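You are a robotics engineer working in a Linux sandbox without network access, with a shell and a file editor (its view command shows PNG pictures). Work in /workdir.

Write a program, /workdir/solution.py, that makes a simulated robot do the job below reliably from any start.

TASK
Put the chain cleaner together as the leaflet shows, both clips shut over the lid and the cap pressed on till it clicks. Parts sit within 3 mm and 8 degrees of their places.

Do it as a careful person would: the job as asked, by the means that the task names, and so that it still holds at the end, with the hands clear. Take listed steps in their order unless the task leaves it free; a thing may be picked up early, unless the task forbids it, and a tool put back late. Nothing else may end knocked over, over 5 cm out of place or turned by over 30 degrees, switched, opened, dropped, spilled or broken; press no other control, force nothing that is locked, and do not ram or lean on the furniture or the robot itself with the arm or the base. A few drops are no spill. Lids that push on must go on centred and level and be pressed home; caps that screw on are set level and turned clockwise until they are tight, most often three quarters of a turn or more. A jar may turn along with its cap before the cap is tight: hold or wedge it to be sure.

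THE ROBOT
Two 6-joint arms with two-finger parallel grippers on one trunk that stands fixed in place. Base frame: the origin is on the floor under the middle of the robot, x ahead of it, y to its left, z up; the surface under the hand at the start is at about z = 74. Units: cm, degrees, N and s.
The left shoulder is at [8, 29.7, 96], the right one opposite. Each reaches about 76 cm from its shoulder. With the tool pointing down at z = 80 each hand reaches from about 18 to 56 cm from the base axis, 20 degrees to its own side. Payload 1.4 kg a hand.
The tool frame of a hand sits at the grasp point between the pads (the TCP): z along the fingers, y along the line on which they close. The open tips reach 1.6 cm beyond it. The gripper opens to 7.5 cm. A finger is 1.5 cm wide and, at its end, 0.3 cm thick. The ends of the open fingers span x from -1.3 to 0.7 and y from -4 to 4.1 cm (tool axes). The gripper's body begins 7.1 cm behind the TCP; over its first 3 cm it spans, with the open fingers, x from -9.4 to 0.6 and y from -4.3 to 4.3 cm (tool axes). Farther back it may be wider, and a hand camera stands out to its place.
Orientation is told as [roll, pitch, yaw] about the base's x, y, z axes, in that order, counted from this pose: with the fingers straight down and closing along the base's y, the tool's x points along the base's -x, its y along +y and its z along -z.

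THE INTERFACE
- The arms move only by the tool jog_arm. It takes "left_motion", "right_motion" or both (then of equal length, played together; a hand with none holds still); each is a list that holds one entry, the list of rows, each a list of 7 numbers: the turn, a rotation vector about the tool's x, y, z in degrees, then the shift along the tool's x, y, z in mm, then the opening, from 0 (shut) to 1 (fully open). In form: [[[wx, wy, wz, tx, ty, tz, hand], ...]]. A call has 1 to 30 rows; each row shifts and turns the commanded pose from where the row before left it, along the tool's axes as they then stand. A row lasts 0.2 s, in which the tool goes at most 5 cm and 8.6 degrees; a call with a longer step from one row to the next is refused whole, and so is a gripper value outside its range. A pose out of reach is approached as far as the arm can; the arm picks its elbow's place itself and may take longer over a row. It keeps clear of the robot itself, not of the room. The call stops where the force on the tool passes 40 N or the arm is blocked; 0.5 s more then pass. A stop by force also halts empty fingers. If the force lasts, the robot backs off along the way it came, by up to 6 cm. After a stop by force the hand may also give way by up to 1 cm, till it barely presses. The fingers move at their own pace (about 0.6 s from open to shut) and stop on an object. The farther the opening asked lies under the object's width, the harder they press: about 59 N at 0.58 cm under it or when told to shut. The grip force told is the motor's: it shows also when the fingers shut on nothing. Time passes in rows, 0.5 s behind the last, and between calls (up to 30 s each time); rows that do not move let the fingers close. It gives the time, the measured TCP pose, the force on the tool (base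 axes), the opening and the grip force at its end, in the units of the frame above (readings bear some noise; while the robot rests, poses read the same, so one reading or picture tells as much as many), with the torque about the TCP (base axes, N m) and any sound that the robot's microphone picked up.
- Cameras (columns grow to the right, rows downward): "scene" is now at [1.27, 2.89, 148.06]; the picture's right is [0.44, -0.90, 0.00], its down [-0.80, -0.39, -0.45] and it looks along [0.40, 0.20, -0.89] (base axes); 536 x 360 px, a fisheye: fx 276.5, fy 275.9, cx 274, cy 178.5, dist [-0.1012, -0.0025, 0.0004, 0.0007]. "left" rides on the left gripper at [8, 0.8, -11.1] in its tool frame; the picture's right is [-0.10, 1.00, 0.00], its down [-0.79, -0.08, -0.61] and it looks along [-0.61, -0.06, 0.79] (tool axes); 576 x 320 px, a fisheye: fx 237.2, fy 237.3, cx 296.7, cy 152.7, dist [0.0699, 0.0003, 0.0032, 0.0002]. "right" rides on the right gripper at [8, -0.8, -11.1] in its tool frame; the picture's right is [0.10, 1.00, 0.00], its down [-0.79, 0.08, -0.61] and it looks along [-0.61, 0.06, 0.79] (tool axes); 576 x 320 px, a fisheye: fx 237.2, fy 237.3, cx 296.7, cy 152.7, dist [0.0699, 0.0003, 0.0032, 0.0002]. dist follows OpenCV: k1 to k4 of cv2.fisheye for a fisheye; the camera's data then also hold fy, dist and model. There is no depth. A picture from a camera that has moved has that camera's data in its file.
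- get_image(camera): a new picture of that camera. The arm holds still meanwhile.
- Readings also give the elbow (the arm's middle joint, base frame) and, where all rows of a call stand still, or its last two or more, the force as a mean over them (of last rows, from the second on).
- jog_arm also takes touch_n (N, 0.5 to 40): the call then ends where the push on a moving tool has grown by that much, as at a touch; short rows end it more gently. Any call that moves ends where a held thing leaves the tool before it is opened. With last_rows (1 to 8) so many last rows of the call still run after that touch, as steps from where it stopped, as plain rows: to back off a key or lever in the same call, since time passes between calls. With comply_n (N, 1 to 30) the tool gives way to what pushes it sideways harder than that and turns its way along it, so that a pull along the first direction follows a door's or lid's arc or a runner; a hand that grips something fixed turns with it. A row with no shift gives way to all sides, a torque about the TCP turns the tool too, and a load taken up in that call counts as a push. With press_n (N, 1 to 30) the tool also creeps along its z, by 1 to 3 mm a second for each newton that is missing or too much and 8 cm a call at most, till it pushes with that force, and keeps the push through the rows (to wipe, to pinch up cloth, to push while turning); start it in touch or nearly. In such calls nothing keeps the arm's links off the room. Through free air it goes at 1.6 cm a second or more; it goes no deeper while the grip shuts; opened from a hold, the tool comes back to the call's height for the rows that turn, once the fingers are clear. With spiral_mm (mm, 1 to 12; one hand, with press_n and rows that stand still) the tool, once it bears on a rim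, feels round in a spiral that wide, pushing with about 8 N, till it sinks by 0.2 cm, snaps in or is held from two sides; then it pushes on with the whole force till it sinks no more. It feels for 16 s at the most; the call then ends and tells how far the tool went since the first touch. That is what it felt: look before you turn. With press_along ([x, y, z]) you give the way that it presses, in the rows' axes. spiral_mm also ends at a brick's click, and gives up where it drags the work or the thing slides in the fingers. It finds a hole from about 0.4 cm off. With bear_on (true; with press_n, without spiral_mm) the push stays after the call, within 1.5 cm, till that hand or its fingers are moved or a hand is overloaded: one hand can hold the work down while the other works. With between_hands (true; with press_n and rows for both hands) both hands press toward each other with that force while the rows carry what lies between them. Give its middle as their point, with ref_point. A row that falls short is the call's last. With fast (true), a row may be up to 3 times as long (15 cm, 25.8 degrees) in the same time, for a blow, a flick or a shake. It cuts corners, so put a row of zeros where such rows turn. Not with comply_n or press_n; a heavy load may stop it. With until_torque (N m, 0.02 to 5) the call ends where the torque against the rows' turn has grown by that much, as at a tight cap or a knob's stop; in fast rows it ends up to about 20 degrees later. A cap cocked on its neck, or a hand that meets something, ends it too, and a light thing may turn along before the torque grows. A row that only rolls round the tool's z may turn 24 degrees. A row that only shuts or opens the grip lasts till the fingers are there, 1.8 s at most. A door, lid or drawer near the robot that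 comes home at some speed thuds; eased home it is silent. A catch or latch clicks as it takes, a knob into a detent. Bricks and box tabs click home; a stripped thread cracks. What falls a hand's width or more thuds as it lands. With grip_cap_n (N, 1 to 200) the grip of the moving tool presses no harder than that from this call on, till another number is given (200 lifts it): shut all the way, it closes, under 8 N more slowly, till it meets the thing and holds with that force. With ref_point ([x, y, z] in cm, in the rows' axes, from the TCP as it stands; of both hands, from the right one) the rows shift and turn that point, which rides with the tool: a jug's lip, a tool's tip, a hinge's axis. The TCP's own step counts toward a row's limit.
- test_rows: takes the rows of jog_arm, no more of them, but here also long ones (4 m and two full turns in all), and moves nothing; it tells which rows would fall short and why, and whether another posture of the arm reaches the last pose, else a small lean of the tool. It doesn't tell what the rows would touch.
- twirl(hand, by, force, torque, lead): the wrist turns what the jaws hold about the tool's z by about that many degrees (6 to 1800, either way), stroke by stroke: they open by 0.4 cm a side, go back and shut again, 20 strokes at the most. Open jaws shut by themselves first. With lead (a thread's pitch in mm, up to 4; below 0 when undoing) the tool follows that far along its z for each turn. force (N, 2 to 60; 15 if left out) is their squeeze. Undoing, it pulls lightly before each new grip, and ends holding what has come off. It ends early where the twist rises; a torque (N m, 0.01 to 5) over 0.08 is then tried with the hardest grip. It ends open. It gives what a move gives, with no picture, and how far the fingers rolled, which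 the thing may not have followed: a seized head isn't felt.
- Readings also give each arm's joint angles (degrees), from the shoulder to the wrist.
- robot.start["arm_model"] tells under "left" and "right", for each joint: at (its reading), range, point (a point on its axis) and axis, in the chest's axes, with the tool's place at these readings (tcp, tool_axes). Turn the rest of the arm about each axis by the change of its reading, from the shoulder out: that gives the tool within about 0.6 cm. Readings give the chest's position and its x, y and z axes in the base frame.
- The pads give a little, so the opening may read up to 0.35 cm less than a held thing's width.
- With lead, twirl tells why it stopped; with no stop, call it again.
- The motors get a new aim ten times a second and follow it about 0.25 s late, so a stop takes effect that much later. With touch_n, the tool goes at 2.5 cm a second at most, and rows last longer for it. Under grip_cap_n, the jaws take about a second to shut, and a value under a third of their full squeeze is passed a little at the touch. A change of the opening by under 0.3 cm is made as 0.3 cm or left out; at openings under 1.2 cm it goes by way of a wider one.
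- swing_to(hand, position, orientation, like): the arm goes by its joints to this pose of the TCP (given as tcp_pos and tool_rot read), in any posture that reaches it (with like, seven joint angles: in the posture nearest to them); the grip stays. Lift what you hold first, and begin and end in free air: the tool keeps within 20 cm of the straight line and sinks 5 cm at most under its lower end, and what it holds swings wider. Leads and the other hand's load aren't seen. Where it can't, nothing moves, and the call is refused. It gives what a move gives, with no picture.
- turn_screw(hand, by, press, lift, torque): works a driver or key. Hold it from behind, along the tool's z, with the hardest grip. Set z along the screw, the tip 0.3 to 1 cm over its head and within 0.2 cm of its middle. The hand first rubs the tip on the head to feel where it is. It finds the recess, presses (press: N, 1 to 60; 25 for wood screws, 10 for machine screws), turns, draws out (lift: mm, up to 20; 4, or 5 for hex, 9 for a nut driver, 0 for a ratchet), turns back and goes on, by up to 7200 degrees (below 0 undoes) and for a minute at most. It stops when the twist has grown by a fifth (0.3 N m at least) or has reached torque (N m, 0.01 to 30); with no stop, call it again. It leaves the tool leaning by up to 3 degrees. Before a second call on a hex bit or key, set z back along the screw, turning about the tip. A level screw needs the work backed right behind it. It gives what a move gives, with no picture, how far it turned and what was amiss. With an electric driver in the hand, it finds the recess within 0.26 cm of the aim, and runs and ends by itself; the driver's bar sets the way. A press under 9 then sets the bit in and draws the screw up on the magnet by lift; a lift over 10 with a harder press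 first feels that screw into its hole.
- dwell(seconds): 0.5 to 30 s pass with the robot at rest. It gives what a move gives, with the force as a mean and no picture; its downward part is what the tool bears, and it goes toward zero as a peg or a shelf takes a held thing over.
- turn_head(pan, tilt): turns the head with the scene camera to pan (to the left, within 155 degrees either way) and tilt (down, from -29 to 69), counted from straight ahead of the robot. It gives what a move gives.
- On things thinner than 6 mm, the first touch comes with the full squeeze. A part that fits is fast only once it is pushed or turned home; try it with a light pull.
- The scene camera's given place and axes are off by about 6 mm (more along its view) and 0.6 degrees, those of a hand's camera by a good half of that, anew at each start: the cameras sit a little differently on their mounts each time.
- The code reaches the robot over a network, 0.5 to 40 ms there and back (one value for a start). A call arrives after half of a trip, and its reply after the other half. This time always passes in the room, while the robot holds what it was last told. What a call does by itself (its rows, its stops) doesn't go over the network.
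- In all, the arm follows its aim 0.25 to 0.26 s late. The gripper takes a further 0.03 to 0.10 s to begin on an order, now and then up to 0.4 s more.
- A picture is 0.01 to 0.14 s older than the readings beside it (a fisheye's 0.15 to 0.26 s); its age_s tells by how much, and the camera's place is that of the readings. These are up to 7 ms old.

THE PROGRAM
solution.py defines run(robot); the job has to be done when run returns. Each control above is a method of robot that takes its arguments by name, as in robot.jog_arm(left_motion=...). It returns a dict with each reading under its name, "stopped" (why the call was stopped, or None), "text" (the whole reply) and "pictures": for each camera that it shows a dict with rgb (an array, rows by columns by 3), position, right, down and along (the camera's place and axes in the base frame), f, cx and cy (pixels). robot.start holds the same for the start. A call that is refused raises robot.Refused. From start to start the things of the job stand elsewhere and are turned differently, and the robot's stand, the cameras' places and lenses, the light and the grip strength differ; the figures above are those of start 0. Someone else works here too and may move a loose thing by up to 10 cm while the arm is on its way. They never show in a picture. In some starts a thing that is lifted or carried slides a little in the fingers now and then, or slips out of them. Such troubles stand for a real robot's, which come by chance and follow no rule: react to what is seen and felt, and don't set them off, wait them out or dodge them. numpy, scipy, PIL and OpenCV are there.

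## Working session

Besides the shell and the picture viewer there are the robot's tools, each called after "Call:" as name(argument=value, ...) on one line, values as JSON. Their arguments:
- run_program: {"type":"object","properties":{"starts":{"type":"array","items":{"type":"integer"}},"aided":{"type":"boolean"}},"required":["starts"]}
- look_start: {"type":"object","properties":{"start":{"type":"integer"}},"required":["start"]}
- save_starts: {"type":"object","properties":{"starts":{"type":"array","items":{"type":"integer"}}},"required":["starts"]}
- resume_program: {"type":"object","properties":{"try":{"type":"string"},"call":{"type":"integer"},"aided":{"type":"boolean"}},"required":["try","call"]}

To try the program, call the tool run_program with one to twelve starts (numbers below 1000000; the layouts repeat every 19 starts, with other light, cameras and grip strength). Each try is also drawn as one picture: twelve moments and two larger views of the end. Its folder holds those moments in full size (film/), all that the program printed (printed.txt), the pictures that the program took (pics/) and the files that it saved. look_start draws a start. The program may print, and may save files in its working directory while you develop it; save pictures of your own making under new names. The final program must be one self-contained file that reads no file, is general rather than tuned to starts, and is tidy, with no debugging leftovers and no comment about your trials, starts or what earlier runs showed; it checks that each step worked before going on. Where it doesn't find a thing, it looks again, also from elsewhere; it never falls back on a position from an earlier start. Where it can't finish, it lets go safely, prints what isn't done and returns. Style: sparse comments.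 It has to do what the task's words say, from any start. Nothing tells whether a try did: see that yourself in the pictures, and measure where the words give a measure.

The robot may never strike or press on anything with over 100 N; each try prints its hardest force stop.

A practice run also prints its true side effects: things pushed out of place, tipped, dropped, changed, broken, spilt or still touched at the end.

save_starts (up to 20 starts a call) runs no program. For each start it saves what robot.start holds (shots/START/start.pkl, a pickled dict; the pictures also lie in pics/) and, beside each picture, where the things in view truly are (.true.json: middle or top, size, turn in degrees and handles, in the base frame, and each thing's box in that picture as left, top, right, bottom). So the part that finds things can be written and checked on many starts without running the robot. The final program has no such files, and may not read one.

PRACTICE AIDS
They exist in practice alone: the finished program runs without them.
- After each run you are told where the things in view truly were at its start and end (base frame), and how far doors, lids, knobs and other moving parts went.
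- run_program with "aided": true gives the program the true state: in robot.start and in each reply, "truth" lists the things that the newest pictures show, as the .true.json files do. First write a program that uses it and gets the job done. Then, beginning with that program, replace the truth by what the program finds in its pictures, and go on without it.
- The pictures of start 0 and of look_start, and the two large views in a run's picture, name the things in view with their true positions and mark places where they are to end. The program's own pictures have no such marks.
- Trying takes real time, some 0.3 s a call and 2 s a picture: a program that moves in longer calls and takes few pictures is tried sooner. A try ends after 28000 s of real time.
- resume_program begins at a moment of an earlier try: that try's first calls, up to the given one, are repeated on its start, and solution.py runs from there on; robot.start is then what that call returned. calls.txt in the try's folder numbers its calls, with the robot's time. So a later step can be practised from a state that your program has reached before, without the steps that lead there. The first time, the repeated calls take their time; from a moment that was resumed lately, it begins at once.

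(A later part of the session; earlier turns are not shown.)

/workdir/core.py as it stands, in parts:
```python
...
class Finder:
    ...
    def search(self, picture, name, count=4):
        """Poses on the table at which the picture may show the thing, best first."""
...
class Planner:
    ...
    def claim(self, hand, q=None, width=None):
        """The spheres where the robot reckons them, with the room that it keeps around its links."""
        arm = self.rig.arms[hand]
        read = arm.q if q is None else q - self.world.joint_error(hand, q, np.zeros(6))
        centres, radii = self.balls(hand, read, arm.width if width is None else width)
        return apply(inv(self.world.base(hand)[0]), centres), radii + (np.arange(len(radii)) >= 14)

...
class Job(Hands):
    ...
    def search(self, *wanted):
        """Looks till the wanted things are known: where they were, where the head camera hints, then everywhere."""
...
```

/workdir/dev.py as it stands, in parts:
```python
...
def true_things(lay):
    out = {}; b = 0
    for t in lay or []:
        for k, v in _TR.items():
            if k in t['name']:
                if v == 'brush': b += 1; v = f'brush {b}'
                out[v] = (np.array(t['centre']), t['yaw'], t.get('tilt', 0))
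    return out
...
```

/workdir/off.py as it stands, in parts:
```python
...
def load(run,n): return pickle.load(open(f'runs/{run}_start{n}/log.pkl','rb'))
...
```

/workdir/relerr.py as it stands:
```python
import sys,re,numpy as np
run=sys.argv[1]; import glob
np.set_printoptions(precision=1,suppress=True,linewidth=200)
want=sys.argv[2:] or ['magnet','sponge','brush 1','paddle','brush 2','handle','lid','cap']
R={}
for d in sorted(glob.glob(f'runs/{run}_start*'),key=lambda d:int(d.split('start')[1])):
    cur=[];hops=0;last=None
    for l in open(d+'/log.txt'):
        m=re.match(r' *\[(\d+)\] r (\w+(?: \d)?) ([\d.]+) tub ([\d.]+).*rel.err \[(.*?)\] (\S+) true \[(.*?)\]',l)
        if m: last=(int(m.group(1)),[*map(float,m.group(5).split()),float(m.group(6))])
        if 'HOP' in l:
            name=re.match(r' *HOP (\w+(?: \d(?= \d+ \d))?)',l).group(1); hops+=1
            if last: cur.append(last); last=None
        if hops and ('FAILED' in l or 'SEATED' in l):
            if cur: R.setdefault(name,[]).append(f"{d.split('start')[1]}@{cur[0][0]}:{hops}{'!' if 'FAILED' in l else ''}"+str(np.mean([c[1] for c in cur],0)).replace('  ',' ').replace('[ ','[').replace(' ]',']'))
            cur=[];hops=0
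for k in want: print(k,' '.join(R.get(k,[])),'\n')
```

Call:
run_program(starts=[0,1,2,3,4,6,7,12,13,14,15,16], aided=true)

```text
start 0: the program ran to its end; ended at 1132 s after 675 calls; force stops 0; side effects: none; picture: runs/031_start0/film.png
truly, at the start (base frame, cm): blue cleaner tub middle [35.6, 14.5, 76.4], turned 1.0 degrees; round magnet middle [36.9, -6.6, 75.1], turned 162.0 degrees; yellow sponge middle [43.8, 22.3, 76.7], turned 58.0 degrees; brush wheel middle [55.5, 6.9, 75.6], turned 132.0 degrees; paddle wheel middle [41.3, 5.8, 75.6], turned -117.0 degrees; brush wheel middle [50.1, 13.8, 75.6], turned -174.0 degrees; clear cleaner lid middle [47.4, -9.5, 75.8], turned -118.0 degrees; black handle middle [34.4, 28.0, 75.1], turned 6.0 degrees; orange filler cap middle [35.3, 8.2, 74.6], turned -102.0 degrees; back orange clip middle [36.4, 19.6, 77.6], turned to 80.0 degrees (shut 0.0, open 80.0); front orange clip middle [36.5, 11.6, 77.6], turned to 80.0 degrees (shut 0.0, open 80.0); twenty-one tooth sprocket middle [23.9, -24.6, 77.7], turned -107.0 degrees; sixteen tooth sprocket middle [35.1, -24.4, 77.7], turned -119.0 degrees; thirteen tooth sprocket middle [44.5, -25.2, 77.7], turned -112.0 degrees; scrap tray middle [47.2, 40.8, 75.1], turned -90.0 degrees; fifteen tooth sprocket middle [34.1, -34.4, 77.7], turned -83.0 degrees
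truly, at the end (base frame, cm): blue cleaner tub middle [35.4, 17.7, 76.4], turned -20.0 degrees; round magnet middle [39.9, 13.7, 75.5], turned 18.0 degrees; yellow sponge middle [41.6, 16.6, 77.1], turned -20.0 degrees; brush wheel middle [38.5, 17.8, 78.1], turned 160.0 degrees; paddle wheel middle [34.8, 19.1, 78.1], turned -20.0 degrees; brush wheel middle [31.2, 20.5, 78.1], turned 160.0 degrees; clear cleaner lid middle [35.8, 18.7, 80.0], turned 160.0 degrees; black handle middle [29.5, 13.9, 75.3], turned -21.0 degrees; orange filler cap middle [35.8, 18.7, 81.8], turned -88.0 degrees; seventeen tooth sprocket middle [23.3, -46.2, 77.7], turned -68.0 degrees; nineteen tooth sprocket middle [23.5, -36.0, 77.7], turned -104.0 degrees; blue spacer middle [22.3, -55.7, 77.1], turned -90.0 degrees; fourteen tooth sprocket middle [33.5, -44.6, 77.7], turned -74.0 degrees; blue spacer middle [28.7, -55.7, 77.1], turned -90.0 degrees; fifteen tooth sprocket middle [34.1, -34.4, 77.7], turned -83.0 degrees; blue spacer middle [35.1, -55.7, 77.1], turned -90.0 degrees
truly, parts that move: back orange clip turns from 0 (shut) to 80 (open) degrees: 80 at the start, -0 to 80.8 on the way, 0 at the end; front orange clip turns from 0 (shut) to 80 (open) degrees: 80 at the start, -0 to 81.2 on the way, 0 at the end

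start 1: the program ran to its end; ended at 263 s after 152 calls; force stops 0; side effects: none; picture: runs/031_start1/film.png
truly, at the start (base frame, cm): blue cleaner tub middle [41.3, 4.5, 76.4], turned -72.0 degrees; round magnet middle [47.4, 11.3, 75.1], turned -45.0 degrees; yellow sponge middle [76.6, 20.2, 76.7], turned 49.0 degrees; brush wheel middle [38.8, 41.4, 75.6], turned 32.0 degrees; paddle wheel middle [47.9, 18.5, 75.6], turned 114.0 degrees; brush wheel middle [40.5, 27.7, 75.6], turned -17.0 degrees; clear cleaner lid middle [60.0, 9.4, 75.8], turned -47.0 degrees; black handle middle [22.6, 27.0, 75.1], turned 180.0 degrees; orange filler cap middle [46.8, -8.4, 74.6], turned -160.0 degrees; front orange clip middle [38.8, 2.8, 77.6], turned to 80.0 degrees (shut 0.0, open 80.0); back orange clip middle [46.4, 5.3, 77.6], turned to 80.0 degrees (shut 0.0, open 80.0); scrap tray middle [25.7, 41.0, 75.1], turned -45.0 degrees; new seal middle [17.1, 44.7, 74.5], turned -45.0 degrees; leaflet middle [61.1, 41.4, 87.3], turned -42.0 degrees; worn seal middle [22.8, 50.4, 74.5], turned -45.0 degrees; twenty-one tooth sprocket middle [55.5, -21.7, 77.7], turned -62.0 degrees
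truly, at the end (base frame, cm): blue cleaner tub middle [35.0, 18.5, 76.4], turned -20.0 degrees; round magnet middle [39.4, 14.6, 75.5], turned 160.0 degrees; yellow sponge middle [76.6, 20.2, 76.7], turned 49.0 degrees; brush wheel middle [38.8, 41.4, 75.6], turned 32.0 degrees; paddle wheel middle [47.9, 18.5, 75.6], turned 114.0 degrees; brush wheel middle [40.5, 27.7, 75.6], turned -17.0 degrees; clear cleaner lid middle [60.0, 9.4, 75.8], turned -47.0 degrees; black handle middle [22.6, 27.0, 75.1], turned 180.0 degrees; orange filler cap middle [46.8, -8.4, 74.6], turned -160.0 degrees; scrap tray middle [25.7, 41.0, 75.1], turned -45.0 degrees; worn seal middle [22.8, 50.4, 74.5], turned -45.0 degrees; leaflet middle [29.7, 72.9, 87.3], turned -45.0 degrees; back orange clip middle [37.5, 23.0, 77.6], turned to 80.2 degrees (shut 0.0, open 80.0); front orange clip middle [34.8, 15.5, 77.6], turned to 80.1 degrees (shut 0.0, open 80.0)
truly, parts that move: front orange clip turns from 0 (shut) to 80 (open) degrees: 80 at the start, 80 to 80.1 on the way, 80.1 at the end; back orange clip turns from 0 (shut) to 80 (open) degrees: 80 at the start, 80 to 80.2 on the way, 80.2 at the end

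start 2: the program ran to its end; ended at 1092 s after 680 calls; force stops 0; side effects: none; picture: runs/031_start2/film.png
truly, at the start (base frame, cm): blue cleaner tub middle [47.9, 12.6, 76.4], turned -102.0 degrees; round magnet middle [46.9, -7.2, 75.1], turned -11.0 degrees; yellow sponge middle [51.0, -11.8, 76.7], turned 169.0 degrees; brush wheel middle [46.9, 25.2, 75.6], turned -42.0 degrees; paddle wheel middle [64.4, 31.5, 75.6], turned 179.0 degrees; brush wheel middle [58.2, 14.2, 75.6], turned 90.0 degrees; clear cleaner lid middle [57.3, -7.0, 75.8], turned -89.0 degrees; black handle middle [60.3, 5.4, 75.1], turned 98.0 degrees; seventeen tooth sprocket middle [28.3, -41.2, 77.7], turned -68.0 degrees; blue spacer middle [27.3, -50.7, 77.1], turned -90.0 degrees; fourteen tooth sprocket middle [38.5, -39.6, 77.7], turned -74.0 degrees; blue spacer middle [33.7, -50.7, 77.1], turned -90.0 degrees; nineteen tooth sprocket middle [28.5, -31.0, 77.7], turned -104.0 degrees; blue spacer middle [40.1, -50.7, 77.1], turned -90.0 degrees; front orange clip middle [44.9, 12.4, 77.6], turned to 80.0 degrees (shut 0.0, open 80.0); fifteen tooth sprocket middle [39.1, -29.4, 77.7], turned -83.0 degrees
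truly, at the end (base frame, cm): blue cleaner tub middle [33.8, 19.6, 76.4], turned -18.0 degrees; round magnet middle [38.4, 15.8, 75.5], turned -88.0 degrees; yellow sponge middle [39.9, 18.7, 77.1], turned 162.0 degrees; brush wheel middle [29.4, 22.2, 78.1], turned -18.0 degrees; paddle wheel middle [33.1, 21.0, 78.1], turned 162.0 degrees; brush wheel middle [36.8, 19.8, 78.1], turned -18.0 degrees; clear cleaner lid middle [34.2, 20.6, 80.0], turned -18.0 degrees; black handle middle [28.1, 15.6, 75.3], turned -18.0 degrees; orange filler cap middle [34.2, 20.6, 81.8], turned -13.0 degrees; seventeen tooth sprocket middle [28.3, -41.2, 77.7], turned -68.0 degrees; blue spacer middle [27.3, -50.7, 77.1], turned -90.0 degrees; nineteen tooth sprocket middle [28.5, -31.0, 77.7], turned -104.0 degrees; blue spacer middle [33.7, -50.7, 77.1], turned -90.0 degrees; fourteen tooth sprocket middle [38.5, -39.6, 77.7], turned -74.0 degrees; blue spacer middle [40.1, -50.7, 77.1], turned -90.0 degrees; spacer board middle [33.7, -57.0, 75.7], turned -90.0 degrees
truly, parts that move: front orange clip turns from 0 (shut) to 80 (open) degrees: 80 at the start, -0 to 80.6 on the way, 0 at the end; back orange clip turns from 0 (shut) to 80 (open) degrees: 80 at the start, 0 to 80.5 on the way, 0 at the end

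start 3: the program ran to its end; ended at 989 s after 573 calls; force stops 0; side effects: none; picture: runs/031_start3/film.png
truly, at the start (base frame, cm): blue cleaner tub middle [37.5, 17.3, 76.4], turned -92.0 degrees; round magnet middle [65.5, -9.4, 75.1], turned 43.0 degrees; yellow sponge middle [56.6, 7.1, 76.7], turned -147.0 degrees; brush wheel middle [53.7, 14.4, 75.6], turned -8.0 degrees; paddle wheel middle [63.5, 23.5, 75.6], turned -155.0 degrees; brush wheel middle [45.9, 9.5, 75.6], turned 25.0 degrees; clear cleaner lid middle [57.0, -5.8, 75.8], turned -109.0 degrees; black handle middle [54.7, 27.0, 75.1], turned -160.0 degrees; orange filler cap middle [28.0, 2.1, 74.6], turned -135.0 degrees; front orange clip middle [34.6, 16.5, 77.6], turned to 80.0 degrees (shut 0.0, open 80.0); twenty-one tooth sprocket middle [28.9, -19.6, 77.7], turned -107.0 degrees; back orange clip middle [42.6, 16.2, 77.6], turned to 80.0 degrees (shut 0.0, open 80.0); sixteen tooth sprocket middle [40.1, -19.4, 77.7], turned -119.0 degrees; nineteen tooth sprocket middle [28.5, -31.0, 77.7], turned -104.0 degrees; fifteen tooth sprocket middle [39.1, -29.4, 77.7], turned -83.0 degrees; thirteen tooth sprocket middle [49.5, -20.2, 77.7], turned -112.0 degrees
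truly, at the end (base frame, cm): blue cleaner tub middle [35.2, 18.4, 76.4], turned -21.0 degrees; round magnet middle [39.5, 14.5, 75.5], turned -10.0 degrees; yellow sponge middle [41.3, 17.2, 77.1], turned 159.0 degrees; brush wheel middle [30.9, 21.2, 78.1], turned -21.0 degrees; paddle wheel middle [34.6, 19.9, 78.1], turned 159.0 degrees; brush wheel middle [38.2, 18.5, 78.1], turned -21.0 degrees; clear cleaner lid middle [35.5, 19.5, 80.0], turned 159.0 degrees; black handle middle [29.2, 14.7, 75.3], turned -21.0 degrees; orange filler cap middle [35.5, 19.5, 81.8], turned -113.0 degrees; seventeen tooth sprocket middle [28.3, -41.2, 77.7], turned -68.0 degrees; blue spacer middle [27.3, -50.7, 77.1], turned -90.0 degrees; blue spacer middle [33.7, -50.7, 77.1], turned -90.0 degrees; nineteen tooth sprocket middle [28.5, -31.0, 77.7], turned -104.0 degrees; fourteen tooth sprocket middle [38.5, -39.6, 77.7], turned -74.0 degrees; blue spacer middle [40.1, -50.7, 77.1], turned -90.0 degrees; spacer board middle [33.7, -57.0, 75.7], turned -90.0 degrees
truly, parts that move: front orange clip turns from 0 (shut) to 80 (open) degrees: 80 at the start, -0 to 80.7 on the way, 0 at the end; back orange clip turns from 0 (shut) to 80 (open) degrees: 80 at the start, -0 to 80.8 on the way, 0 at the end

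start 4: the program ran to its end; ended at 1674 s after 870 calls; force stops 0; side effects: none; picture: runs/031_start4/film.png
truly, at the start (base frame, cm): blue cleaner tub middle [55.2, 32.0, 76.4], turned -112.0 degrees; round magnet middle [43.4, 17.2, 75.1], turned -96.0 degrees; yellow sponge middle [38.6, 14.2, 76.7], turned 91.0 degrees; paddle wheel middle [51.4, 11.8, 75.6], turned -33.0 degrees; brush wheel middle [37.2, 39.5, 75.6], turned 131.0 degrees; clear cleaner lid middle [60.8, 10.0, 75.8], turned 80.0 degrees; black handle middle [41.0, 32.0, 75.1], turned 94.0 degrees; orange filler cap middle [62.7, -5.1, 74.6], turned 130.0 degrees; twenty-one tooth sprocket middle [28.9, -9.6, 77.7], turned -107.0 degrees; sixteen tooth sprocket middle [40.1, -9.4, 77.7], turned -119.0 degrees; nineteen tooth sprocket middle [28.5, -21.0, 77.7], turned -104.0 degrees; fifteen tooth sprocket middle [39.1, -19.4, 77.7], turned -83.0 degrees; sprocket board middle [38.7, -20.0, 76.0], turned -90.0 degrees; thirteen tooth sprocket middle [49.5, -10.2, 77.7], turned -112.0 degrees; front orange clip middle [52.2, 32.2, 77.6], turned to 80.0 degrees (shut 0.0, open 80.0); twelve tooth sprocket middle [48.7, -19.8, 77.7], turned -121.0 degrees
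truly, at the end (base frame, cm): blue cleaner tub middle [38.7, 22.2, 76.4], turned -12.0 degrees; yellow sponge middle [44.9, 22.0, 77.1], turned 168.0 degrees; brush wheel middle [41.6, 22.6, 78.1], turned -13.0 degrees; paddle wheel middle [37.8, 23.5, 78.1], turned -12.0 degrees; brush wheel middle [34.1, 24.4, 78.1], turned 168.0 degrees; clear cleaner lid middle [60.8, 10.0, 75.8], turned 80.0 degrees; black handle middle [41.0, 32.0, 75.1], turned 94.0 degrees; orange filler cap middle [62.7, -5.1, 74.6], turned 130.0 degrees; blue spacer middle [27.3, -40.7, 77.1], turned -90.0 degrees; blue spacer middle [33.7, -40.7, 77.1], turned -90.0 degrees; seventeen tooth sprocket middle [28.3, -31.2, 77.7], turned -68.0 degrees; spacer board middle [33.7, -47.0, 75.7], turned -90.0 degrees; blue spacer middle [40.1, -40.7, 77.1], turned -90.0 degrees; fourteen tooth sprocket middle [38.5, -29.6, 77.7], turned -74.0 degrees; nineteen tooth sprocket middle [28.5, -21.0, 77.7], turned -104.0 degrees; back orange clip middle [40.6, 27.0, 77.6], turned to 80.3 degrees (shut 0.0, open 80.0)
truly, parts that move: front orange clip turns from 0 (shut) to 80 (open) degrees: 80 at the start, 80 to 80.3 on the way, 80.3 at the end; back orange clip turns from 0 (shut) to 80 (open) degrees: 80 at the start, 80 to 80.3 on the way, 80.3 at the end

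start 6: the program ran to its end; ended at 1053 s after 634 calls; force stops 0; side effects: none; picture: runs/031_start6/film.png
truly, at the start (base frame, cm): blue cleaner tub middle [34.2, 16.2, 76.4], turned 18.0 degrees; round magnet middle [28.5, 5.0, 75.1], turned 82.0 degrees; yellow sponge middle [55.9, 1.6, 76.7], turned 162.0 degrees; brush wheel middle [58.7, 18.0, 75.6], turned -52.0 degrees; paddle wheel middle [45.2, 2.3, 75.6], turned -16.0 degrees; brush wheel middle [36.4, 30.8, 75.6], turned -4.0 degrees; clear cleaner lid middle [53.8, -7.3, 75.8], turned 0.0 degrees; black handle middle [45.6, 23.3, 75.1], turned -3.0 degrees; orange filler cap middle [36.4, 7.6, 74.6], turned -137.0 degrees; fourteen tooth sprocket middle [33.5, -44.6, 77.7], turned -74.0 degrees; seventeen tooth sprocket middle [23.3, -46.2, 77.7], turned -68.0 degrees; nineteen tooth sprocket middle [23.5, -36.0, 77.7], turned -104.0 degrees; back orange clip middle [33.5, 21.3, 77.6], turned to 80.0 degrees (shut 0.0, open 80.0); fifteen tooth sprocket middle [34.1, -34.4, 77.7], turned -83.0 degrees; blue spacer middle [28.7, -55.7, 77.1], turned -90.0 degrees; front orange clip middle [35.9, 13.7, 77.6], turned to 80.0 degrees (shut 0.0, open 80.0)
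truly, at the end (base frame, cm): blue cleaner tub middle [34.7, 17.8, 76.4], turned -21.0 degrees; round magnet middle [39.1, 13.8, 75.5], turned 3.0 degrees; yellow sponge middle [40.8, 16.5, 77.1], turned 159.0 degrees; brush wheel middle [30.5, 20.7, 78.1], turned -21.0 degrees; paddle wheel middle [34.1, 19.2, 78.1], turned -21.0 degrees; brush wheel middle [37.7, 17.8, 78.1], turned -21.0 degrees; clear cleaner lid middle [35.1, 18.8, 80.0], turned 159.0 degrees; black handle middle [28.7, 14.1, 75.3], turned -22.0 degrees; orange filler cap middle [35.1, 18.8, 81.8], turned -127.0 degrees; seventeen tooth sprocket middle [23.3, -46.2, 77.7], turned -68.0 degrees; nineteen tooth sprocket middle [23.5, -36.0, 77.7], turned -104.0 degrees; blue spacer middle [22.3, -55.7, 77.1], turned -90.0 degrees; fourteen tooth sprocket middle [33.5, -44.6, 77.7], turned -74.0 degrees; blue spacer middle [28.7, -55.7, 77.1], turned -90.0 degrees; fifteen tooth sprocket middle [34.1, -34.4, 77.7], turned -83.0 degrees; blue spacer middle [35.1, -55.7, 77.1], turned -90.0 degrees
truly, parts that move: back orange clip turns from 0 (shut) to 80 (open) degrees: 80 at the start, -0 to 80.5 on the way, 0 at the end; front orange clip turns from 0 (shut) to 80 (open) degrees: 80 at the start, -0 to 81.1 on the way, 0 at the end

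start 7: the program ran to its end; ended at 1769 s after 1043 calls; force stops 0; side effects: none; picture: runs/031_start7/film.png
truly, at the start (base frame, cm): blue cleaner tub middle [45.2, 4.7, 76.4], turned 102.0 degrees; round magnet middle [39.9, 15.4, 75.1], turned -165.0 degrees; yellow sponge middle [41.0, -8.0, 76.7], turned 75.0 degrees; brush wheel middle [26.4, 12.1, 75.6], turned -150.0 degrees; paddle wheel middle [37.5, 42.9, 75.6], turned 81.0 degrees; brush wheel middle [34.9, 20.1, 75.6], turned -96.0 degrees; clear cleaner lid middle [59.2, 10.5, 75.8], turned -21.0 degrees; black handle middle [43.4, 26.1, 75.1], turned 96.0 degrees; scrap tray middle [25.7, 41.0, 75.1], turned -45.0 degrees; back orange clip middle [40.0, 4.5, 77.6], turned to 80.0 degrees (shut 0.0, open 80.0); front orange clip middle [47.8, 6.1, 77.6], turned to 80.0 degrees (shut 0.0, open 80.0); new seal middle [17.1, 44.7, 74.5], turned -45.0 degrees; worn seal middle [22.8, 50.4, 74.5], turned -45.0 degrees; twenty-one tooth sprocket middle [55.5, -21.7, 77.7], turned -62.0 degrees; nineteen tooth sprocket middle [63.3, -30.0, 77.7], turned -59.0 degrees; leaflet middle [68.3, 32.2, 87.3], turned -37.0 degrees
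truly, at the end (base frame, cm): blue cleaner tub middle [34.5, 11.4, 76.4], turned -35.0 degrees; round magnet middle [37.7, 6.5, 75.5], turned 61.0 degrees; yellow sponge middle [40.1, 8.8, 77.1], turned 145.0 degrees; brush wheel middle [31.1, 15.2, 78.1], turned -35.0 degrees; paddle wheel middle [34.3, 12.9, 78.1], turned -35.0 degrees; brush wheel middle [37.5, 10.7, 78.1], turned -35.0 degrees; clear cleaner lid middle [59.2, 10.5, 75.8], turned -21.0 degrees; black handle middle [31.3, -3.7, 75.1], turned -89.0 degrees; orange filler cap middle [67.7, 3.4, 74.6], turned -136.0 degrees; worn seal middle [22.8, 50.4, 74.5], turned -45.0 degrees; scrap tray middle [25.7, 41.0, 75.1], turned -45.0 degrees; leaflet middle [29.7, 72.9, 87.3], turned -45.0 degrees; back orange clip middle [38.0, 14.9, 78.2], turned to 52.5 degrees (shut 0.0, open 80.0)
truly, parts that move: back orange clip turns from 0 (shut) to 80 (open) degrees: 80 at the start, 51.6 to 82.4 on the way, 52.5 at the end; front orange clip turns from 0 (shut) to 80 (open) degrees: 80 at the start, 80 to 83.3 on the way, 83.3 at the end

start 12: the program ran to its end; ended at 1316 s after 758 calls; force stops 0; side effects: none; picture: runs/031_start12/film.png
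truly, at the start (base frame, cm): blue cleaner tub middle [47.9, -5.1, 76.4], turned -97.0 degrees; round magnet middle [45.6, -16.3, 75.1], turned 14.0 degrees; yellow sponge middle [56.0, 0.0, 76.7], turned -42.0 degrees; brush wheel middle [29.5, -3.6, 75.6], turned -150.0 degrees; paddle wheel middle [47.9, 15.0, 75.6], turned -22.0 degrees; brush wheel middle [38.2, 2.0, 75.6], turned 122.0 degrees; clear cleaner lid middle [54.2, -27.7, 75.8], turned -99.0 degrees; black handle middle [54.4, 14.8, 75.1], turned 6.0 degrees; orange filler cap middle [44.9, -22.5, 74.6], turned 19.0 degrees; front orange clip middle [45.0, -5.6, 77.6], turned to 80.0 degrees (shut 0.0, open 80.0); sixteen tooth sprocket middle [35.1, -39.4, 77.7], turned -119.0 degrees; twenty-one tooth sprocket middle [23.9, -39.6, 77.7], turned -107.0 degrees; thirteen tooth sprocket middle [44.5, -40.2, 77.7], turned -112.0 degrees; scrap tray middle [47.2, 25.8, 75.1], turned -90.0 degrees; fifteen tooth sprocket middle [34.1, -49.4, 77.7], turned -83.0 degrees; new seal middle [43.7, 34.5, 74.5], turned -90.0 degrees
truly, at the end (base frame, cm): blue cleaner tub middle [35.4, 15.0, 76.4], turned -25.0 degrees; round magnet middle [39.5, 10.7, 75.5], turned 19.0 degrees; yellow sponge middle [41.5, 13.4, 77.1], turned -25.0 degrees; brush wheel middle [38.4, 14.9, 78.1], turned 155.0 degrees; paddle wheel middle [34.9, 16.5, 78.1], turned -25.0 degrees; brush wheel middle [31.4, 18.1, 78.1], turned 155.0 degrees; clear cleaner lid middle [35.9, 16.0, 80.0], turned 155.0 degrees; black handle middle [29.2, 11.7, 75.3], turned -25.0 degrees; orange filler cap middle [35.9, 16.0, 81.8], turned 71.0 degrees; twenty-one tooth sprocket middle [23.9, -39.6, 77.7], turned -107.0 degrees; nineteen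 tooth sprocket middle [23.5, -51.0, 77.7], turned -104.0 degrees; fifteen tooth sprocket middle [34.1, -49.4, 77.7], turned -83.0 degrees; sixteen tooth sprocket middle [35.1, -39.4, 77.7], turned -119.0 degrees; seventeen tooth sprocket middle [23.3, -61.2, 77.7], turned -68.0 degrees; sprocket board middle [33.7, -50.0, 76.0], turned -90.0 degrees; fourteen tooth sprocket middle [33.5, -59.6, 77.7], turned -74.0 degrees
truly, parts that move: front orange clip turns from 0 (shut) to 80 (open) degrees: 80 at the start, -0 to 81.7 on the way, 0 at the end; back orange clip turns from 0 (shut) to 80 (open) degrees: 80 at the start, -0 to 80.7 on the way, 0 at the end

start 13: the program ran to its end; ended at 1112 s after 644 calls; force stops 0; side effects: none; picture: runs/031_start13/film.png
truly, at the start (base frame, cm): blue cleaner tub middle [44.1, 18.9, 76.4], turned 97.0 degrees; round magnet middle [62.0, 5.6, 75.1], turned -118.0 degrees; yellow sponge middle [46.1, -9.6, 76.7], turned 161.0 degrees; brush wheel middle [62.4, 38.3, 75.6], turned 162.0 degrees; paddle wheel middle [62.2, 21.3, 75.6], turned 86.0 degrees; brush wheel middle [45.8, -0.6, 75.6], turned -149.0 degrees; clear cleaner lid middle [55.1, -2.8, 75.8], turned 97.0 degrees; black handle middle [52.7, 28.0, 75.1], turned -4.0 degrees; orange filler cap middle [39.7, -1.0, 74.6], turned -141.0 degrees; seventeen tooth sprocket middle [28.3, -41.2, 77.7], turned -68.0 degrees; blue spacer middle [27.3, -50.7, 77.1], turned -90.0 degrees; fourteen tooth sprocket middle [38.5, -39.6, 77.7], turned -74.0 degrees; blue spacer middle [33.7, -50.7, 77.1], turned -90.0 degrees; nineteen tooth sprocket middle [28.5, -31.0, 77.7], turned -104.0 degrees; blue spacer middle [40.1, -50.7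, 77.1], turned -90.0 degrees; fifteen tooth sprocket middle [39.1, -29.4, 77.7], turned -83.0 degrees
truly, at the end (base frame, cm): blue cleaner tub middle [37.5, 19.3, 76.4], turned -19.0 degrees; round magnet middle [42.0, 15.5, 75.5], turned 163.0 degrees; yellow sponge middle [43.7, 18.3, 77.1], turned 161.0 degrees; brush wheel middle [40.6, 19.4, 78.1], turned 161.0 degrees; paddle wheel middle [36.9, 20.7, 78.1], turned -19.0 degrees; brush wheel middle [33.1, 21.9, 78.1], turned 161.0 degrees; clear cleaner lid middle [37.9, 20.3, 80.1], turned 161.0 degrees; black handle middle [31.7, 15.4, 75.3], turned -19.0 degrees; orange filler cap middle [37.9, 20.3, 81.8], turned -133.0 degrees; seventeen tooth sprocket middle [28.3, -41.2, 77.7], turned -68.0 degrees; blue spacer middle [27.3, -50.7, 77.1], turned -90.0 degrees; blue spacer middle [33.7, -50.7, 77.1], turned -90.0 degrees; nineteen tooth sprocket middle [28.5, -31.0, 77.7], turned -104.0 degrees; fourteen tooth sprocket middle [38.5, -39.6, 77.7], turned -74.0 degrees; blue spacer middle [40.1, -50.7, 77.1], turned -90.0 degrees; spacer board middle [33.7, -57.0, 75.7], turned -90.0 degrees
truly, parts that move: back orange clip turns from 0 (shut) to 80 (open) degrees: 80 at the start, -0 to 81.2 on the way, 0 at the end; front orange clip turns from 0 (shut) to 80 (open) degrees: 80 at the start, -0 to 81.1 on the way, 0 at the end

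start 14: the program ran to its end; ended at 1185 s after 733 calls; force stops 0; side effects: none; picture: runs/031_start14/film.png
truly, at the start (base frame, cm): blue cleaner tub middle [44.8, 26.8, 76.4], turned -179.0 degrees; round magnet middle [48.1, 13.3, 75.1], turned 70.0 degrees; yellow sponge middle [30.2, 20.7, 76.7], turned 32.0 degrees; brush wheel middle [35.1, 37.1, 75.6], turned 31.0 degrees; paddle wheel middle [52.4, 38.8, 75.6], turned 22.0 degrees; brush wheel middle [32.9, 49.8, 75.6], turned -43.0 degrees; clear cleaner lid middle [59.0, 8.3, 75.8], turned 72.0 degrees; black handle middle [55.1, 47.5, 75.1], turned -35.0 degrees; orange filler cap middle [45.0, 38.5, 74.6], turned -167.0 degrees; twenty-one tooth sprocket middle [23.9, -4.6, 77.7], turned -107.0 degrees; sixteen tooth sprocket middle [35.1, -4.4, 77.7], turned -119.0 degrees; fifteen tooth sprocket middle [34.1, -14.4, 77.7], turned -83.0 degrees; nineteen tooth sprocket middle [23.5, -16.0, 77.7], turned -104.0 degrees; thirteen tooth sprocket middle [44.5, -5.2, 77.7], turned -112.0 degrees; sprocket board middle [33.7, -15.0, 76.0], turned -90.0 degrees; twelve tooth sprocket middle [43.7, -14.8, 77.7], turned -121.0 degrees
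truly, at the end (base frame, cm): blue cleaner tub middle [44.0, 24.7, 76.4], turned -6.0 degrees; yellow sponge middle [39.7, 42.5, 75.0], turned 176.0 degrees; brush wheel middle [35.1, 37.1, 75.6], turned 31.0 degrees; paddle wheel middle [52.4, 38.8, 75.6], turned 22.0 degrees; brush wheel middle [32.9, 49.8, 75.6], turned -43.0 degrees; clear cleaner lid middle [59.0, 8.3, 75.8], turned 72.0 degrees; black handle middle [55.1, 47.5, 75.1], turned -35.0 degrees; orange filler cap middle [45.0, 38.5, 74.6], turned -167.0 degrees; blue spacer middle [22.3, -35.7, 77.1], turned -90.0 degrees; blue spacer middle [28.7, -35.7, 77.1], turned -90.0 degrees; spacer board middle [28.7, -42.0, 75.7], turned -90.0 degrees; blue spacer middle [35.1, -35.7, 77.1], turned -90.0 degrees; seventeen tooth sprocket middle [23.3, -26.2, 77.7], turned -68.0 degrees; fourteen tooth sprocket middle [33.5, -24.6, 77.7], turned -74.0 degrees; back orange clip middle [45.4, 29.7, 77.6], turned to 82.2 degrees (shut 0.0, open 80.0); nineteen tooth sprocket middle [23.5, -16.0, 77.7], turned -104.0 degrees
truly, parts that move: front orange clip turns from 0 (shut) to 80 (open) degrees: 80 at the start, 80 to 82 on the way, 82 at the end; back orange clip turns from 0 (shut) to 80 (open) degrees: 80 at the start, 80 to 82.2 on the way, 82.2 at the end

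start 15: the program ran to its end; ended at 1138 s after 645 calls; force stops 0; side effects: none; picture: runs/031_start15/film.png
truly, at the start (base frame, cm): blue cleaner tub middle [51.5, 7.7, 76.4], turned -18.0 degrees; round magnet middle [47.2, -9.9, 75.1], turned 123.0 degrees; yellow sponge middle [69.1, 13.1, 76.7], turned -115.0 degrees; brush wheel middle [69.6, 21.9, 75.6], turned 151.0 degrees; paddle wheel middle [49.6, -3.4, 75.6], turned -68.0 degrees; brush wheel middle [57.0, 27.7, 75.6], turned -49.0 degrees; clear cleaner lid middle [67.9, -9.3, 75.8], turned -78.0 degrees; black handle middle [43.2, 32.3, 75.1], turned 11.0 degrees; twenty-one tooth sprocket middle [33.9, -24.6, 77.7], turned -107.0 degrees; sixteen tooth sprocket middle [45.1, -24.4, 77.7], turned -119.0 degrees; nineteen tooth sprocket middle [33.5, -36.0, 77.7], turned -104.0 degrees; fifteen tooth sprocket middle [44.1, -34.4, 77.7], turned -83.0 degrees; front orange clip middle [51.4, 4.7, 77.6], turned to 80.0 degrees (shut 0.0, open 80.0); thirteen tooth sprocket middle [54.5, -25.2, 77.7], turned -112.0 degrees; sprocket board middle [43.7, -35.0, 76.0], turned -90.0 degrees; new seal middle [53.7, 49.5, 74.5], turned -90.0 degrees
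truly, at the end (base frame, cm): blue cleaner tub middle [35.6, 17.0, 76.4], turned -21.0 degrees; round magnet middle [40.0, 13.0, 75.5], turned 72.0 degrees; yellow sponge middle [41.7, 15.8, 77.1], turned -21.0 degrees; brush wheel middle [38.6, 17.0, 78.1], turned 159.0 degrees; paddle wheel middle [34.9, 18.4, 78.1], turned -21.0 degrees; brush wheel middle [31.3, 19.8, 78.1], turned -21.0 degrees; clear cleaner lid middle [35.9, 18.0, 80.2], turned -21.0 degrees; black handle middle [29.6, 13.3, 75.3], turned -21.0 degrees; orange filler cap middle [65.2, 7.6, 74.6], turned 138.0 degrees; seventeen tooth sprocket middle [33.3, -46.2, 77.7], turned -68.0 degrees; nineteen tooth sprocket middle [33.5, -36.0, 77.7], turned -104.0 degrees; blue spacer middle [32.3, -55.7, 77.1], turned -90.0 degrees; blue spacer middle [38.7, -55.7, 77.1], turned -90.0 degrees; fourteen tooth sprocket middle [43.5, -44.6, 77.7], turned -74.0 degrees; twenty-one tooth sprocket middle [33.9, -24.6, 77.7], turned -107.0 degrees; fifteen tooth sprocket middle [44.1, -34.4, 77.7], turned -83.0 degrees
truly, parts that move: front orange clip turns from 0 (shut) to 80 (open) degrees: 80 at the start, 80 to 81.5 on the way, 81.5 at the end; back orange clip turns from 0 (shut) to 80 (open) degrees: 80 at the start, 3.4 to 80.7 on the way, 4.5 at the end

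start 16: the program ran to its end; ended at 3090 s after 1898 calls; force stops 0; side effects: none; picture: runs/031_start16/film.png
truly, at the start (base frame, cm): blue cleaner tub middle [42.1, 6.2, 76.4], turned -102.0 degrees; round magnet middle [32.7, 23.8, 75.1], turned -80.0 degrees; yellow sponge middle [57.6, -8.2, 76.7], turned 118.0 degrees; brush wheel middle [45.6, 24.0, 75.6], turned -51.0 degrees; paddle wheel middle [57.8, 25.4, 75.6], turned -37.0 degrees; brush wheel middle [55.8, 4.0, 75.6], turned -48.0 degrees; clear cleaner lid middle [71.1, 8.8, 75.8], turned 129.0 degrees; black handle middle [36.9, 32.6, 75.1], turned 1.0 degrees; orange filler cap middle [50.4, 17.1, 74.6], turned 80.0 degrees; front orange clip middle [39.1, 5.9, 77.6], turned to 80.0 degrees (shut 0.0, open 80.0); back orange clip middle [46.9, 4.3, 77.6], turned to 80.0 degrees (shut 0.0, open 80.0); scrap tray middle [25.7, 41.0, 75.1], turned -45.0 degrees; twenty-one tooth sprocket middle [55.5, -21.7, 77.7], turned -62.0 degrees; new seal middle [17.1, 44.7, 74.5], turned -45.0 degrees; sixteen tooth sprocket middle [63.3, -13.6, 77.7], turned -74.0 degrees; worn seal middle [22.8, 50.3, 74.5], turned -45.0 degrees
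truly, at the end (base frame, cm): blue cleaner tub middle [39.5, 7.8, 76.4], turned -36.0 degrees; round magnet middle [42.6, 2.9, 75.5], turned 168.0 degrees; yellow sponge middle [45.0, 5.0, 77.1], turned 144.0 degrees; brush wheel middle [36.1, 11.7, 78.1], turned -36.0 degrees; paddle wheel middle [39.2, 9.4, 78.1], turned -36.0 degrees; brush wheel middle [42.4, 7.1, 78.1], turned -36.0 degrees; clear cleaner lid middle [36.6, 26.0, 75.8], turned 149.0 degrees; black handle middle [32.7, 5.8, 75.3], turned -36.0 degrees; orange filler cap middle [50.4, 17.1, 74.6], turned 80.0 degrees; scrap tray middle [25.7, 41.0, 75.1], turned -45.0 degrees; worn seal middle [22.8, 50.3, 74.5], turned -45.0 degrees; leaflet middle [29.7, 72.9, 87.3], turned -45.0 degrees
truly, parts that move: front orange clip turns from 0 (shut) to 80 (open) degrees: 80 at the start, 80 to 85 on the way, 85 at the end; back orange clip turns from 0 (shut) to 80 (open) degrees: 80 at the start, 80 to 85.1 on the way, 85.1 at the end
```

```bash
cd /workdir; cat > fl.sh <<'E'
#!/bin/bash
# fl.sh RUN : failures and outcome of each start
for d in $(ls -d runs/$1_start* | sort -t t -k3 -n); do echo -n "${d##*start}: "; grep -v "stops so far" $d/log.txt | awk '/^STEP/ {step=$2 $3 $4} /FAILED/ {sub(/ *FAILED /,""); if ($0==last) c++; else {if (c) printf "(x%d) ", c+1; c=0; printf "; %s", $0; last=$0}} /^ALL DONE|^NOT DONE|Error|^cpu/ {if (c) printf "(x%d)", c+1; c=0; printf " | %s", substr($0,1,60)}' | sed 's/the //g'; echo; done
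E
chmod +x fl.sh; ./fl.sh 031; python3 relerr.py 031 handle lid
```

```text
0: ; a clip does not shut(x2) | ALL DONE | cpu 138 wall 1255 calls 675
1: ; sponge is out of reach(x7) | NOT DONE ['sponge', 'brush 1', 'paddle', 'brush 2', 'handle' | cpu 51 wall 330 calls 152
2:  | ALL DONE | cpu 150 wall 1155 calls 680
3:  | ALL DONE | cpu 119 wall 1053 calls 573
4: ; handle is not where it was(x3) ; handle was not found; handle is not where it was(x3) | NOT DONE ['handle', 'lid', 'back clip', 'front clip', 'cap'] | cpu 296 wall 1446 calls 870
6: ; paddle has moved; a clip does not shut(x3) | ALL DONE | cpu 117 wall 1111 calls 634
7: ; something lies under tub; handle was not found; handle is not where it was; handle jams(x2) ; handle is not where it was; handle jams(x2) | NOT DONE ['handle', 'lid', 'back clip', 'front clip', 'cap'] | cpu 277 wall 1768 calls 1043
12: ; a clip does not shut(x6) | ALL DONE | cpu 128 wall 1339 calls 758
13: ; a clip does not shut | ALL DONE | cpu 136 wall 1214 calls 644
14: ; magnet is not where it was; left hand cannot reach there; sponge is not where it was; right arm stopped: out of reach; sponge was not found(x4) | NOT DONE ['sponge', 'brush 1', 'paddle', 'brush 2', 'handle' | cpu 171 wall 1043 calls 663
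15: ; a clip does not shut(x7) | NOT DONE ['back clip', 'front clip', 'cap'] a clip does not  | cpu 118 wall 1180 calls 645
16: ; lid does not go in(x7) | NOT DONE ['lid', 'back clip', 'front clip', 'cap'] lid d | cpu 291 wall 3518 calls 1898
handle 0@389:2[-0.7 -0.1 -0.1 0.] 2@447:1[-3.6 2.3 1.  0.1] 3@385:2[-1.5 0.3 0.5 0.6] 6@391:2[-0.7 -0.5 0.4 0.3] 7@781:1![-1.4 -1.  0.3 -66.3] 7@850:1![-0.1  -0.4  0. -120.5] 7@930:1![-1.4  -0.7  -0.4 -114.8] 7@998:1![-1.  -0.4  0.4 -87.5] 12@422:2[-1.  0.  0.1 -0.3] 13@378:1[0.1 -0.6 0.  0.4] 15@388:1[0.6 -2.1 0.1 0.4] 16@382:1[0.1 -1.  0.2 -0.1] 

lid 0@465:10[0.2 0.9 -0.3 -0.2] 2@525:2[0.1 -0.4 -0.1 -0.1] 3@462:3[0.3 0.1 0.4 -0.1] 6@470:1[0.7 -0.9 0.1 -0.2] 12@502:1[0.4 -0.2 0.  0.] 13@444:9[-0.3 -1.4 0.9 -0.2] 15@466:3[-0.6 -0.5 1.8 -0.5] 16@456:24![-1. -0. -0.2 0.5] 16@657:24![-3.1 0.1 -0.7 1.] 16@874:24![-2.2 0.3 -0.5 0.9] 16@1078:24![0.1 0.5 -1.  0.5] 16@1305:24![-2.9 -0.2 -0.4 1.1] 16@1514:24![-2.9 -0.1 -0.3 1.] 16@1710:24![-0.  0.2 -0.6 0.2] 
```

```bash
cd /workdir
for s in 0 2 3 6 12 13 15; do echo -n "$s: "; grep "CLIP\|STEP shut" runs/031_start$s/log.txt | sed 's/STEP shut_clip//; s/ *CLIP -\?1//; s/heard: //' | head -22 | tr '\n' ';'; echo; done; grep -v "stops so far" runs/031_start15/log.txt | awk '/SEATED lid/,/FAILED/' | cut -c1-120
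```

```text
0:  (1,) 0; 15 5.98 14.5 ; 25 5.96 22.3 ; 36 5.93 33.6 ; 48 5.91 45.9 ; (1,) 1; 15 5.98 12.8 ; 25 5.96 21.7 ; 36 5.91 33.7 ; 48 5.89 46.0 ; (1,) 2; 15 5.7 8.9 click; (-1,) 0; 15 6.55 13.4 click;
2:  (1,) 0; 15 5.94 10.5 ; 25 5.65 21.9 click; (-1,) 0; 15 6.55 10.4 click;
3:  (1,) 0; 15 5.96 10.9 ; 25 5.66 22.3 click; (-1,) 0; 15 6.57 10.2 click;
6:  (1,) 0; 15 5.97 10.5 ; 25 5.92 26.3 ; 36 5.9 32.1 ; 48 5.89 42.7 ; (1,) 1; 15 5.98 10.7 ; 25 5.94 25.6 ; 36 5.92 31.5 ; 48 5.9 42.3 ; (1,) 2; 15 5.98 10.3 ; 25 5.94 26.4 ; 36 5.9 32.3 ; 48 5.89 41.9 ; (1,) 3; 15 5.97 10.8 ; 25 5.92 26.1 ; 36 5.9 32.0 ; 48 5.6 47.7 click; (-1,) 0; 15 6.53 11.1 click;
12:  (1,) 0; 15 5.98 12.7 ; 25 5.95 20.6 ; 36 5.94 32.5 ; 48 5.9 43.9 ; (1,) 1; 15 5.98 11.0 ; 25 5.95 21.2 ; 36 5.94 33.0 ; 48 5.9 44.1 ; (1,) 2; 15 5.98 12.0 ; 25 5.95 21.2 ; 36 5.94 32.6 ; 48 5.9 44.2 ; (1,) 3; 15 5.98 11.3 ; 25 5.95 20.9 ; 36 5.94 32.5 ; 48 5.9 45.0 ; (1,) 4; 15 6.0 9.0 ;
13:  (1,) 0; 15 6.0 13.7 ; 25 5.97 21.7 ; 36 5.93 33.4 ; 48 5.93 45.3 ; (1,) 1; 15 5.66 15.9 click; (-1,) 0; 15 6.69 9.8 ; 25 6.5 22.4 click;
15:  (1,) 0; 15 5.98 12.8 ; 25 5.93 24.1 ; 36 5.93 30.3 ; 48 5.89 51.0 ; (1,) 1; 15 5.98 11.8 ; 25 5.96 23.8 ; 36 5.93 30.1 ; 48 5.91 50.7 ; (1,) 2; 15 5.96 13.4 ; 25 5.93 25.1 ; 36 5.91 30.7 ; 48 5.91 51.0 ; (1,) 3; 15 5.96 11.6 ; 25 5.93 24.1 ; 36 5.91 30.8 ; 48 5.91 49.9 ; (1,) 4; 15 5.98 13.4 ;
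    SEATED lid [-0.1 -0.   1.3] 0.8
STEP shut_clip (1,) 0
  <checkpoint 502 >
      [508] l lid 0.82 tub 0.95 rel.err [ 0.8 -0.7  0.3] -0.4 true [-1.1  0.3  1. ] y0 t0
      [510] l lid 0.78 tub 0.96 rel.err [ 0.7 -0.7  0.3] -0.4 true [-1.1  0.3  1. ] y0 t0
      [512] l lid 0.68 tub 0.96 rel.err [0.4 0.3 0.3] -0.4 true [-0.8 -0.6  1. ] y0 t1
      [516] l tub 0.56 lid 0.74 err [-6.4  7.4  0. ] 1.7
    CLIP 1 15 5.98 12.8 
    CLIP 1 25 5.93 24.1 
    CLIP 1 36 5.93 30.3 
    CLIP 1 48 5.89 51.0 
  FAILED a clip does not shut
```

```bash
cd /workdir && for r in 028_start{4,5,8,9,10,11} 031_start{0,2,3,6,12,13,15}; do echo -n "$r: "; grep -v "stops so far" runs/$r/log.txt | awk '/SEATED lid/ {on=1; printf "%s |", $0} on && /\] l lid.*true/ {match($0,/true.*/); t=substr($0,RSTART+5)} on && /CLIP 1 15/ {sub(/.*[0-9] +/,"",t2); printf " %s %s;", t, $4} /STEP shut_clip \(-1/ {on=0}' | sed 's/  */ /g' | cut -c1-190; echo; done | grep .; grep -v "stops so far" runs/031_start15/log.txt | awk '/HOP lid 2/,/SEATED lid/' | grep -v '\] l ' | cut -c1-120
```

```text
028_start4:  SEATED lid [-0.1 -0.1 1.3] 0.3 | [ 0.2 -0.2 1. ] y0 t0 5.68;
028_start5:  SEATED lid [-0. 0.3 0.6] 0.1 | [-0.3 0.2 -0. ] y0 t0 5.68;
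028_start8:  SEATED lid [-0.2 -0.1 0.4] 0.4 | [-1.1 0.3 -0. ] y0 t0 5.7;
028_start9:  SEATED lid [-0.2 0. 0.6] 0.7 | [ 0.4 -0.7 -0. ] y0 t1 5.68;
028_start10:  SEATED lid [-0.2 -0.2 0.8] 0.8 | [-0.2 -0.6 -0. ] y0 t2 5.66;
028_start11:  SEATED lid [ 0. -0.2 1.3] 0.2 | [0.9 0.1 1. ] y0 t0 5.68;
031_start0:  SEATED lid [-0.1 -0.1 1.7] 0.3 | [-0. 0.7 1. ] y0 t1 5.98; [-0.3 -1.5 1. ] y0 t2 5.98; [-0.6 -0.6 -0. ] y0 t2 5.7;
031_start2:  SEATED lid [-0. -0.3 0.9] 0.5 | [-0.5 0.4 1. ] y0 t0 5.94;
031_start3:  SEATED lid [ 0.2 0.2 -0. ] 1.1 | [ 0.2 -0.2 -0. ] y0 t1 5.96;
031_start6:  SEATED lid [-0.3 0.1 0.3] 0.6 | [-0.2 0.7 1. ] y0 t1 5.97; [ 0.2 -0.2 -0. ] y0 t2 5.98; [ 0.2 -0.2 -0. ] y0 t2 5.98; [-0. -0.2 -0. ] y1 t1 5.97;
031_start12:  SEATED lid [-0.2 0.2 1.7] 0.8 | [-0.4 -0.2 2. ] y0 t1 5.98; [-0.4 -0.2 1. ] y0 t2 5.98; [-0.4 -0.2 1. ] y-1 t1 5.98; [ 0.5 0.2 -0. ] y-1 t1 5.98; [-0.6 -0.2 -0. ] y0 t1 6.0; [-0.6 -0.2 -0. 
031_start13:  SEATED lid [-0.1 -0.2 0.9] 0.3 | [ 0.5 -0.2 1. ] y0 t1 6.0; [ 0.5 -0.2 -0. ] y0 t1 5.66;
031_start15:  SEATED lid [-0.1 -0. 1.3] 0.8 | [-0.8 -0.6 1. ] y0 t1 5.98; [-0.8 -0.6 1. ] y1 t1 5.98; [-0.4 -1.5 1. ] y0 t1 5.96; [-0.8 -0.6 1. ] y0 t1 5.96; [-0.4 -1.5 1. ] y0 t2 5.98; [ 0.2 -0.2 1. ] y
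    HOP lid 2 7 [-0.1 -0.1 -0.1] [-1.   1.3 -0.2] -3.1
      [492] r lid 0.86 tub 0.93 rel.err [-0.8  1.3 -0.6] 0.3 true [ 0.3 -0.2  2. ] y0 t1
    IN? -3.1
    DOWN 0 0.24 6.06 [-1.7, 0.9, 0.5]
      [495] r lid 0.83 tub 0.90 rel.err [ 0.4  1.5 -0.6] 0.3 true [-1.1  0.3  2. ] y0 t0
    DOWN 1 0.15 6.05 [2.1, -0.4, -0.5]
      [498] r lid 0.85 tub 0.92 rel.err [0.5 1.2 0.1] 0.2 true [-1.1  0.3  1. ] y0 t0
    DOWN 2 0.13 6.01 [0.0, -0.9, 0.2]
      [502] r lid 0.85 tub 0.88 rel.err [ 0.9 -0.7  0.4] -0.3 true [-1.1  0.3  1. ] y0 t0
    SEATED lid [-0.1 -0.   1.3] 0.8
```

```bash
cd /workdir && export OMP_NUM_THREADS=1; cat > t34.py <<'E'
from rep import *
for r in ['028_start4','028_start5','028_start9','028_start11','031_start0','031_start2','031_start3','031_start6','031_start13','031_start15']:
    L=pickle.load(open(f'runs/{r}/log.pkl','rb')); ev=[]; n=0; on=False
    for l in open(f'runs/{r}/log.txt'):
        m=re.search(r'\[(\d+)\]',l); n=int(m.group(1)) if m else n
        if 'SEATED lid' in l: on=True; n0=n
        if on and ('CLIP' in l and ('click' in l or ' 48 ' in l) or 'PRESS' in l and 'snap' in l or 'SEATED cap' in l): ev.append((n+.5,'|'+l.split()[0][0]+('+' if 'heard' in l else '-')+'|'))
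    for e in L:
        if e[0]=='pic' and e[5]>=n0-12:
            t=true_things(e[4]).get('lid')
            if t: ev.append((e[5],f'{round(t[0][2]*10-800)}t{t[2]}'))
    s=[]
    for _,x in sorted(ev):
        if not s or s[-1]!=x: s.append(x)
    print(r,' '.join(s)[:170])
E
python3 t34.py; python3 show.py 031 15 lid,raw,+10 3 502 && cp tmp/s.png tmp/a.png
```

```text
028_start4 2t0 2t1 2t0 |C+| 1t1 |C+| 1t1 0t0
028_start5 4t1 3t0 1t0 |C+| 1t0 |C+| 1t0 |S-| 1t0 |P+| 0t0 |S-|
028_start9 4t1 3t0 1t0 1t1 |C+| 1t0 |C+| 1t0 0t0 |S-| 0t0 |P+| 0t0 |S-|
028_start11 3t1 2t0 |C+| 1t1 1t0 |C+| 1t0 |S-| 1t0 |P+| 1t0 |S-|
031_start0 3t1 2t1 |C-| 2t1 2t2 |C-| 1t2 |C+| 1t0 |C+| 1t0 |S-| 1t0 |P+| 0t0 |S-|
031_start2 3t1 2t1 2t0 |C+| 1t0 |C+| 1t0 |S-| 1t0 |P+| 0t0 |S-|
031_start3 11t1 3t1 1t1 |C+| 1t1 |C+| 1t1 |S-| 1t1 |P+| 0t0 |S-|
031_start6 10t1 3t1 2t1 |C-| 1t2 |C-| 1t2 |C-| 1t1 |C+| 1t0 |C+| 1t0 |S-| 1t0 |P+| 0t0 |S-|
031_start13 3t1 3t0 2t0 2t1 |C-| 1t1 |C+| 1t0 |C+| 1t0 |S-| 1t0 |P+| 1t0 |S-|
031_start15 3t1 3t0 2t0 2t1 |C-| 2t0 2t1 |C-| 2t1 |C-| 2t1 |C-| 2t1 2t2 |C-| 2t2 |C-| 2t2 |C-|
```

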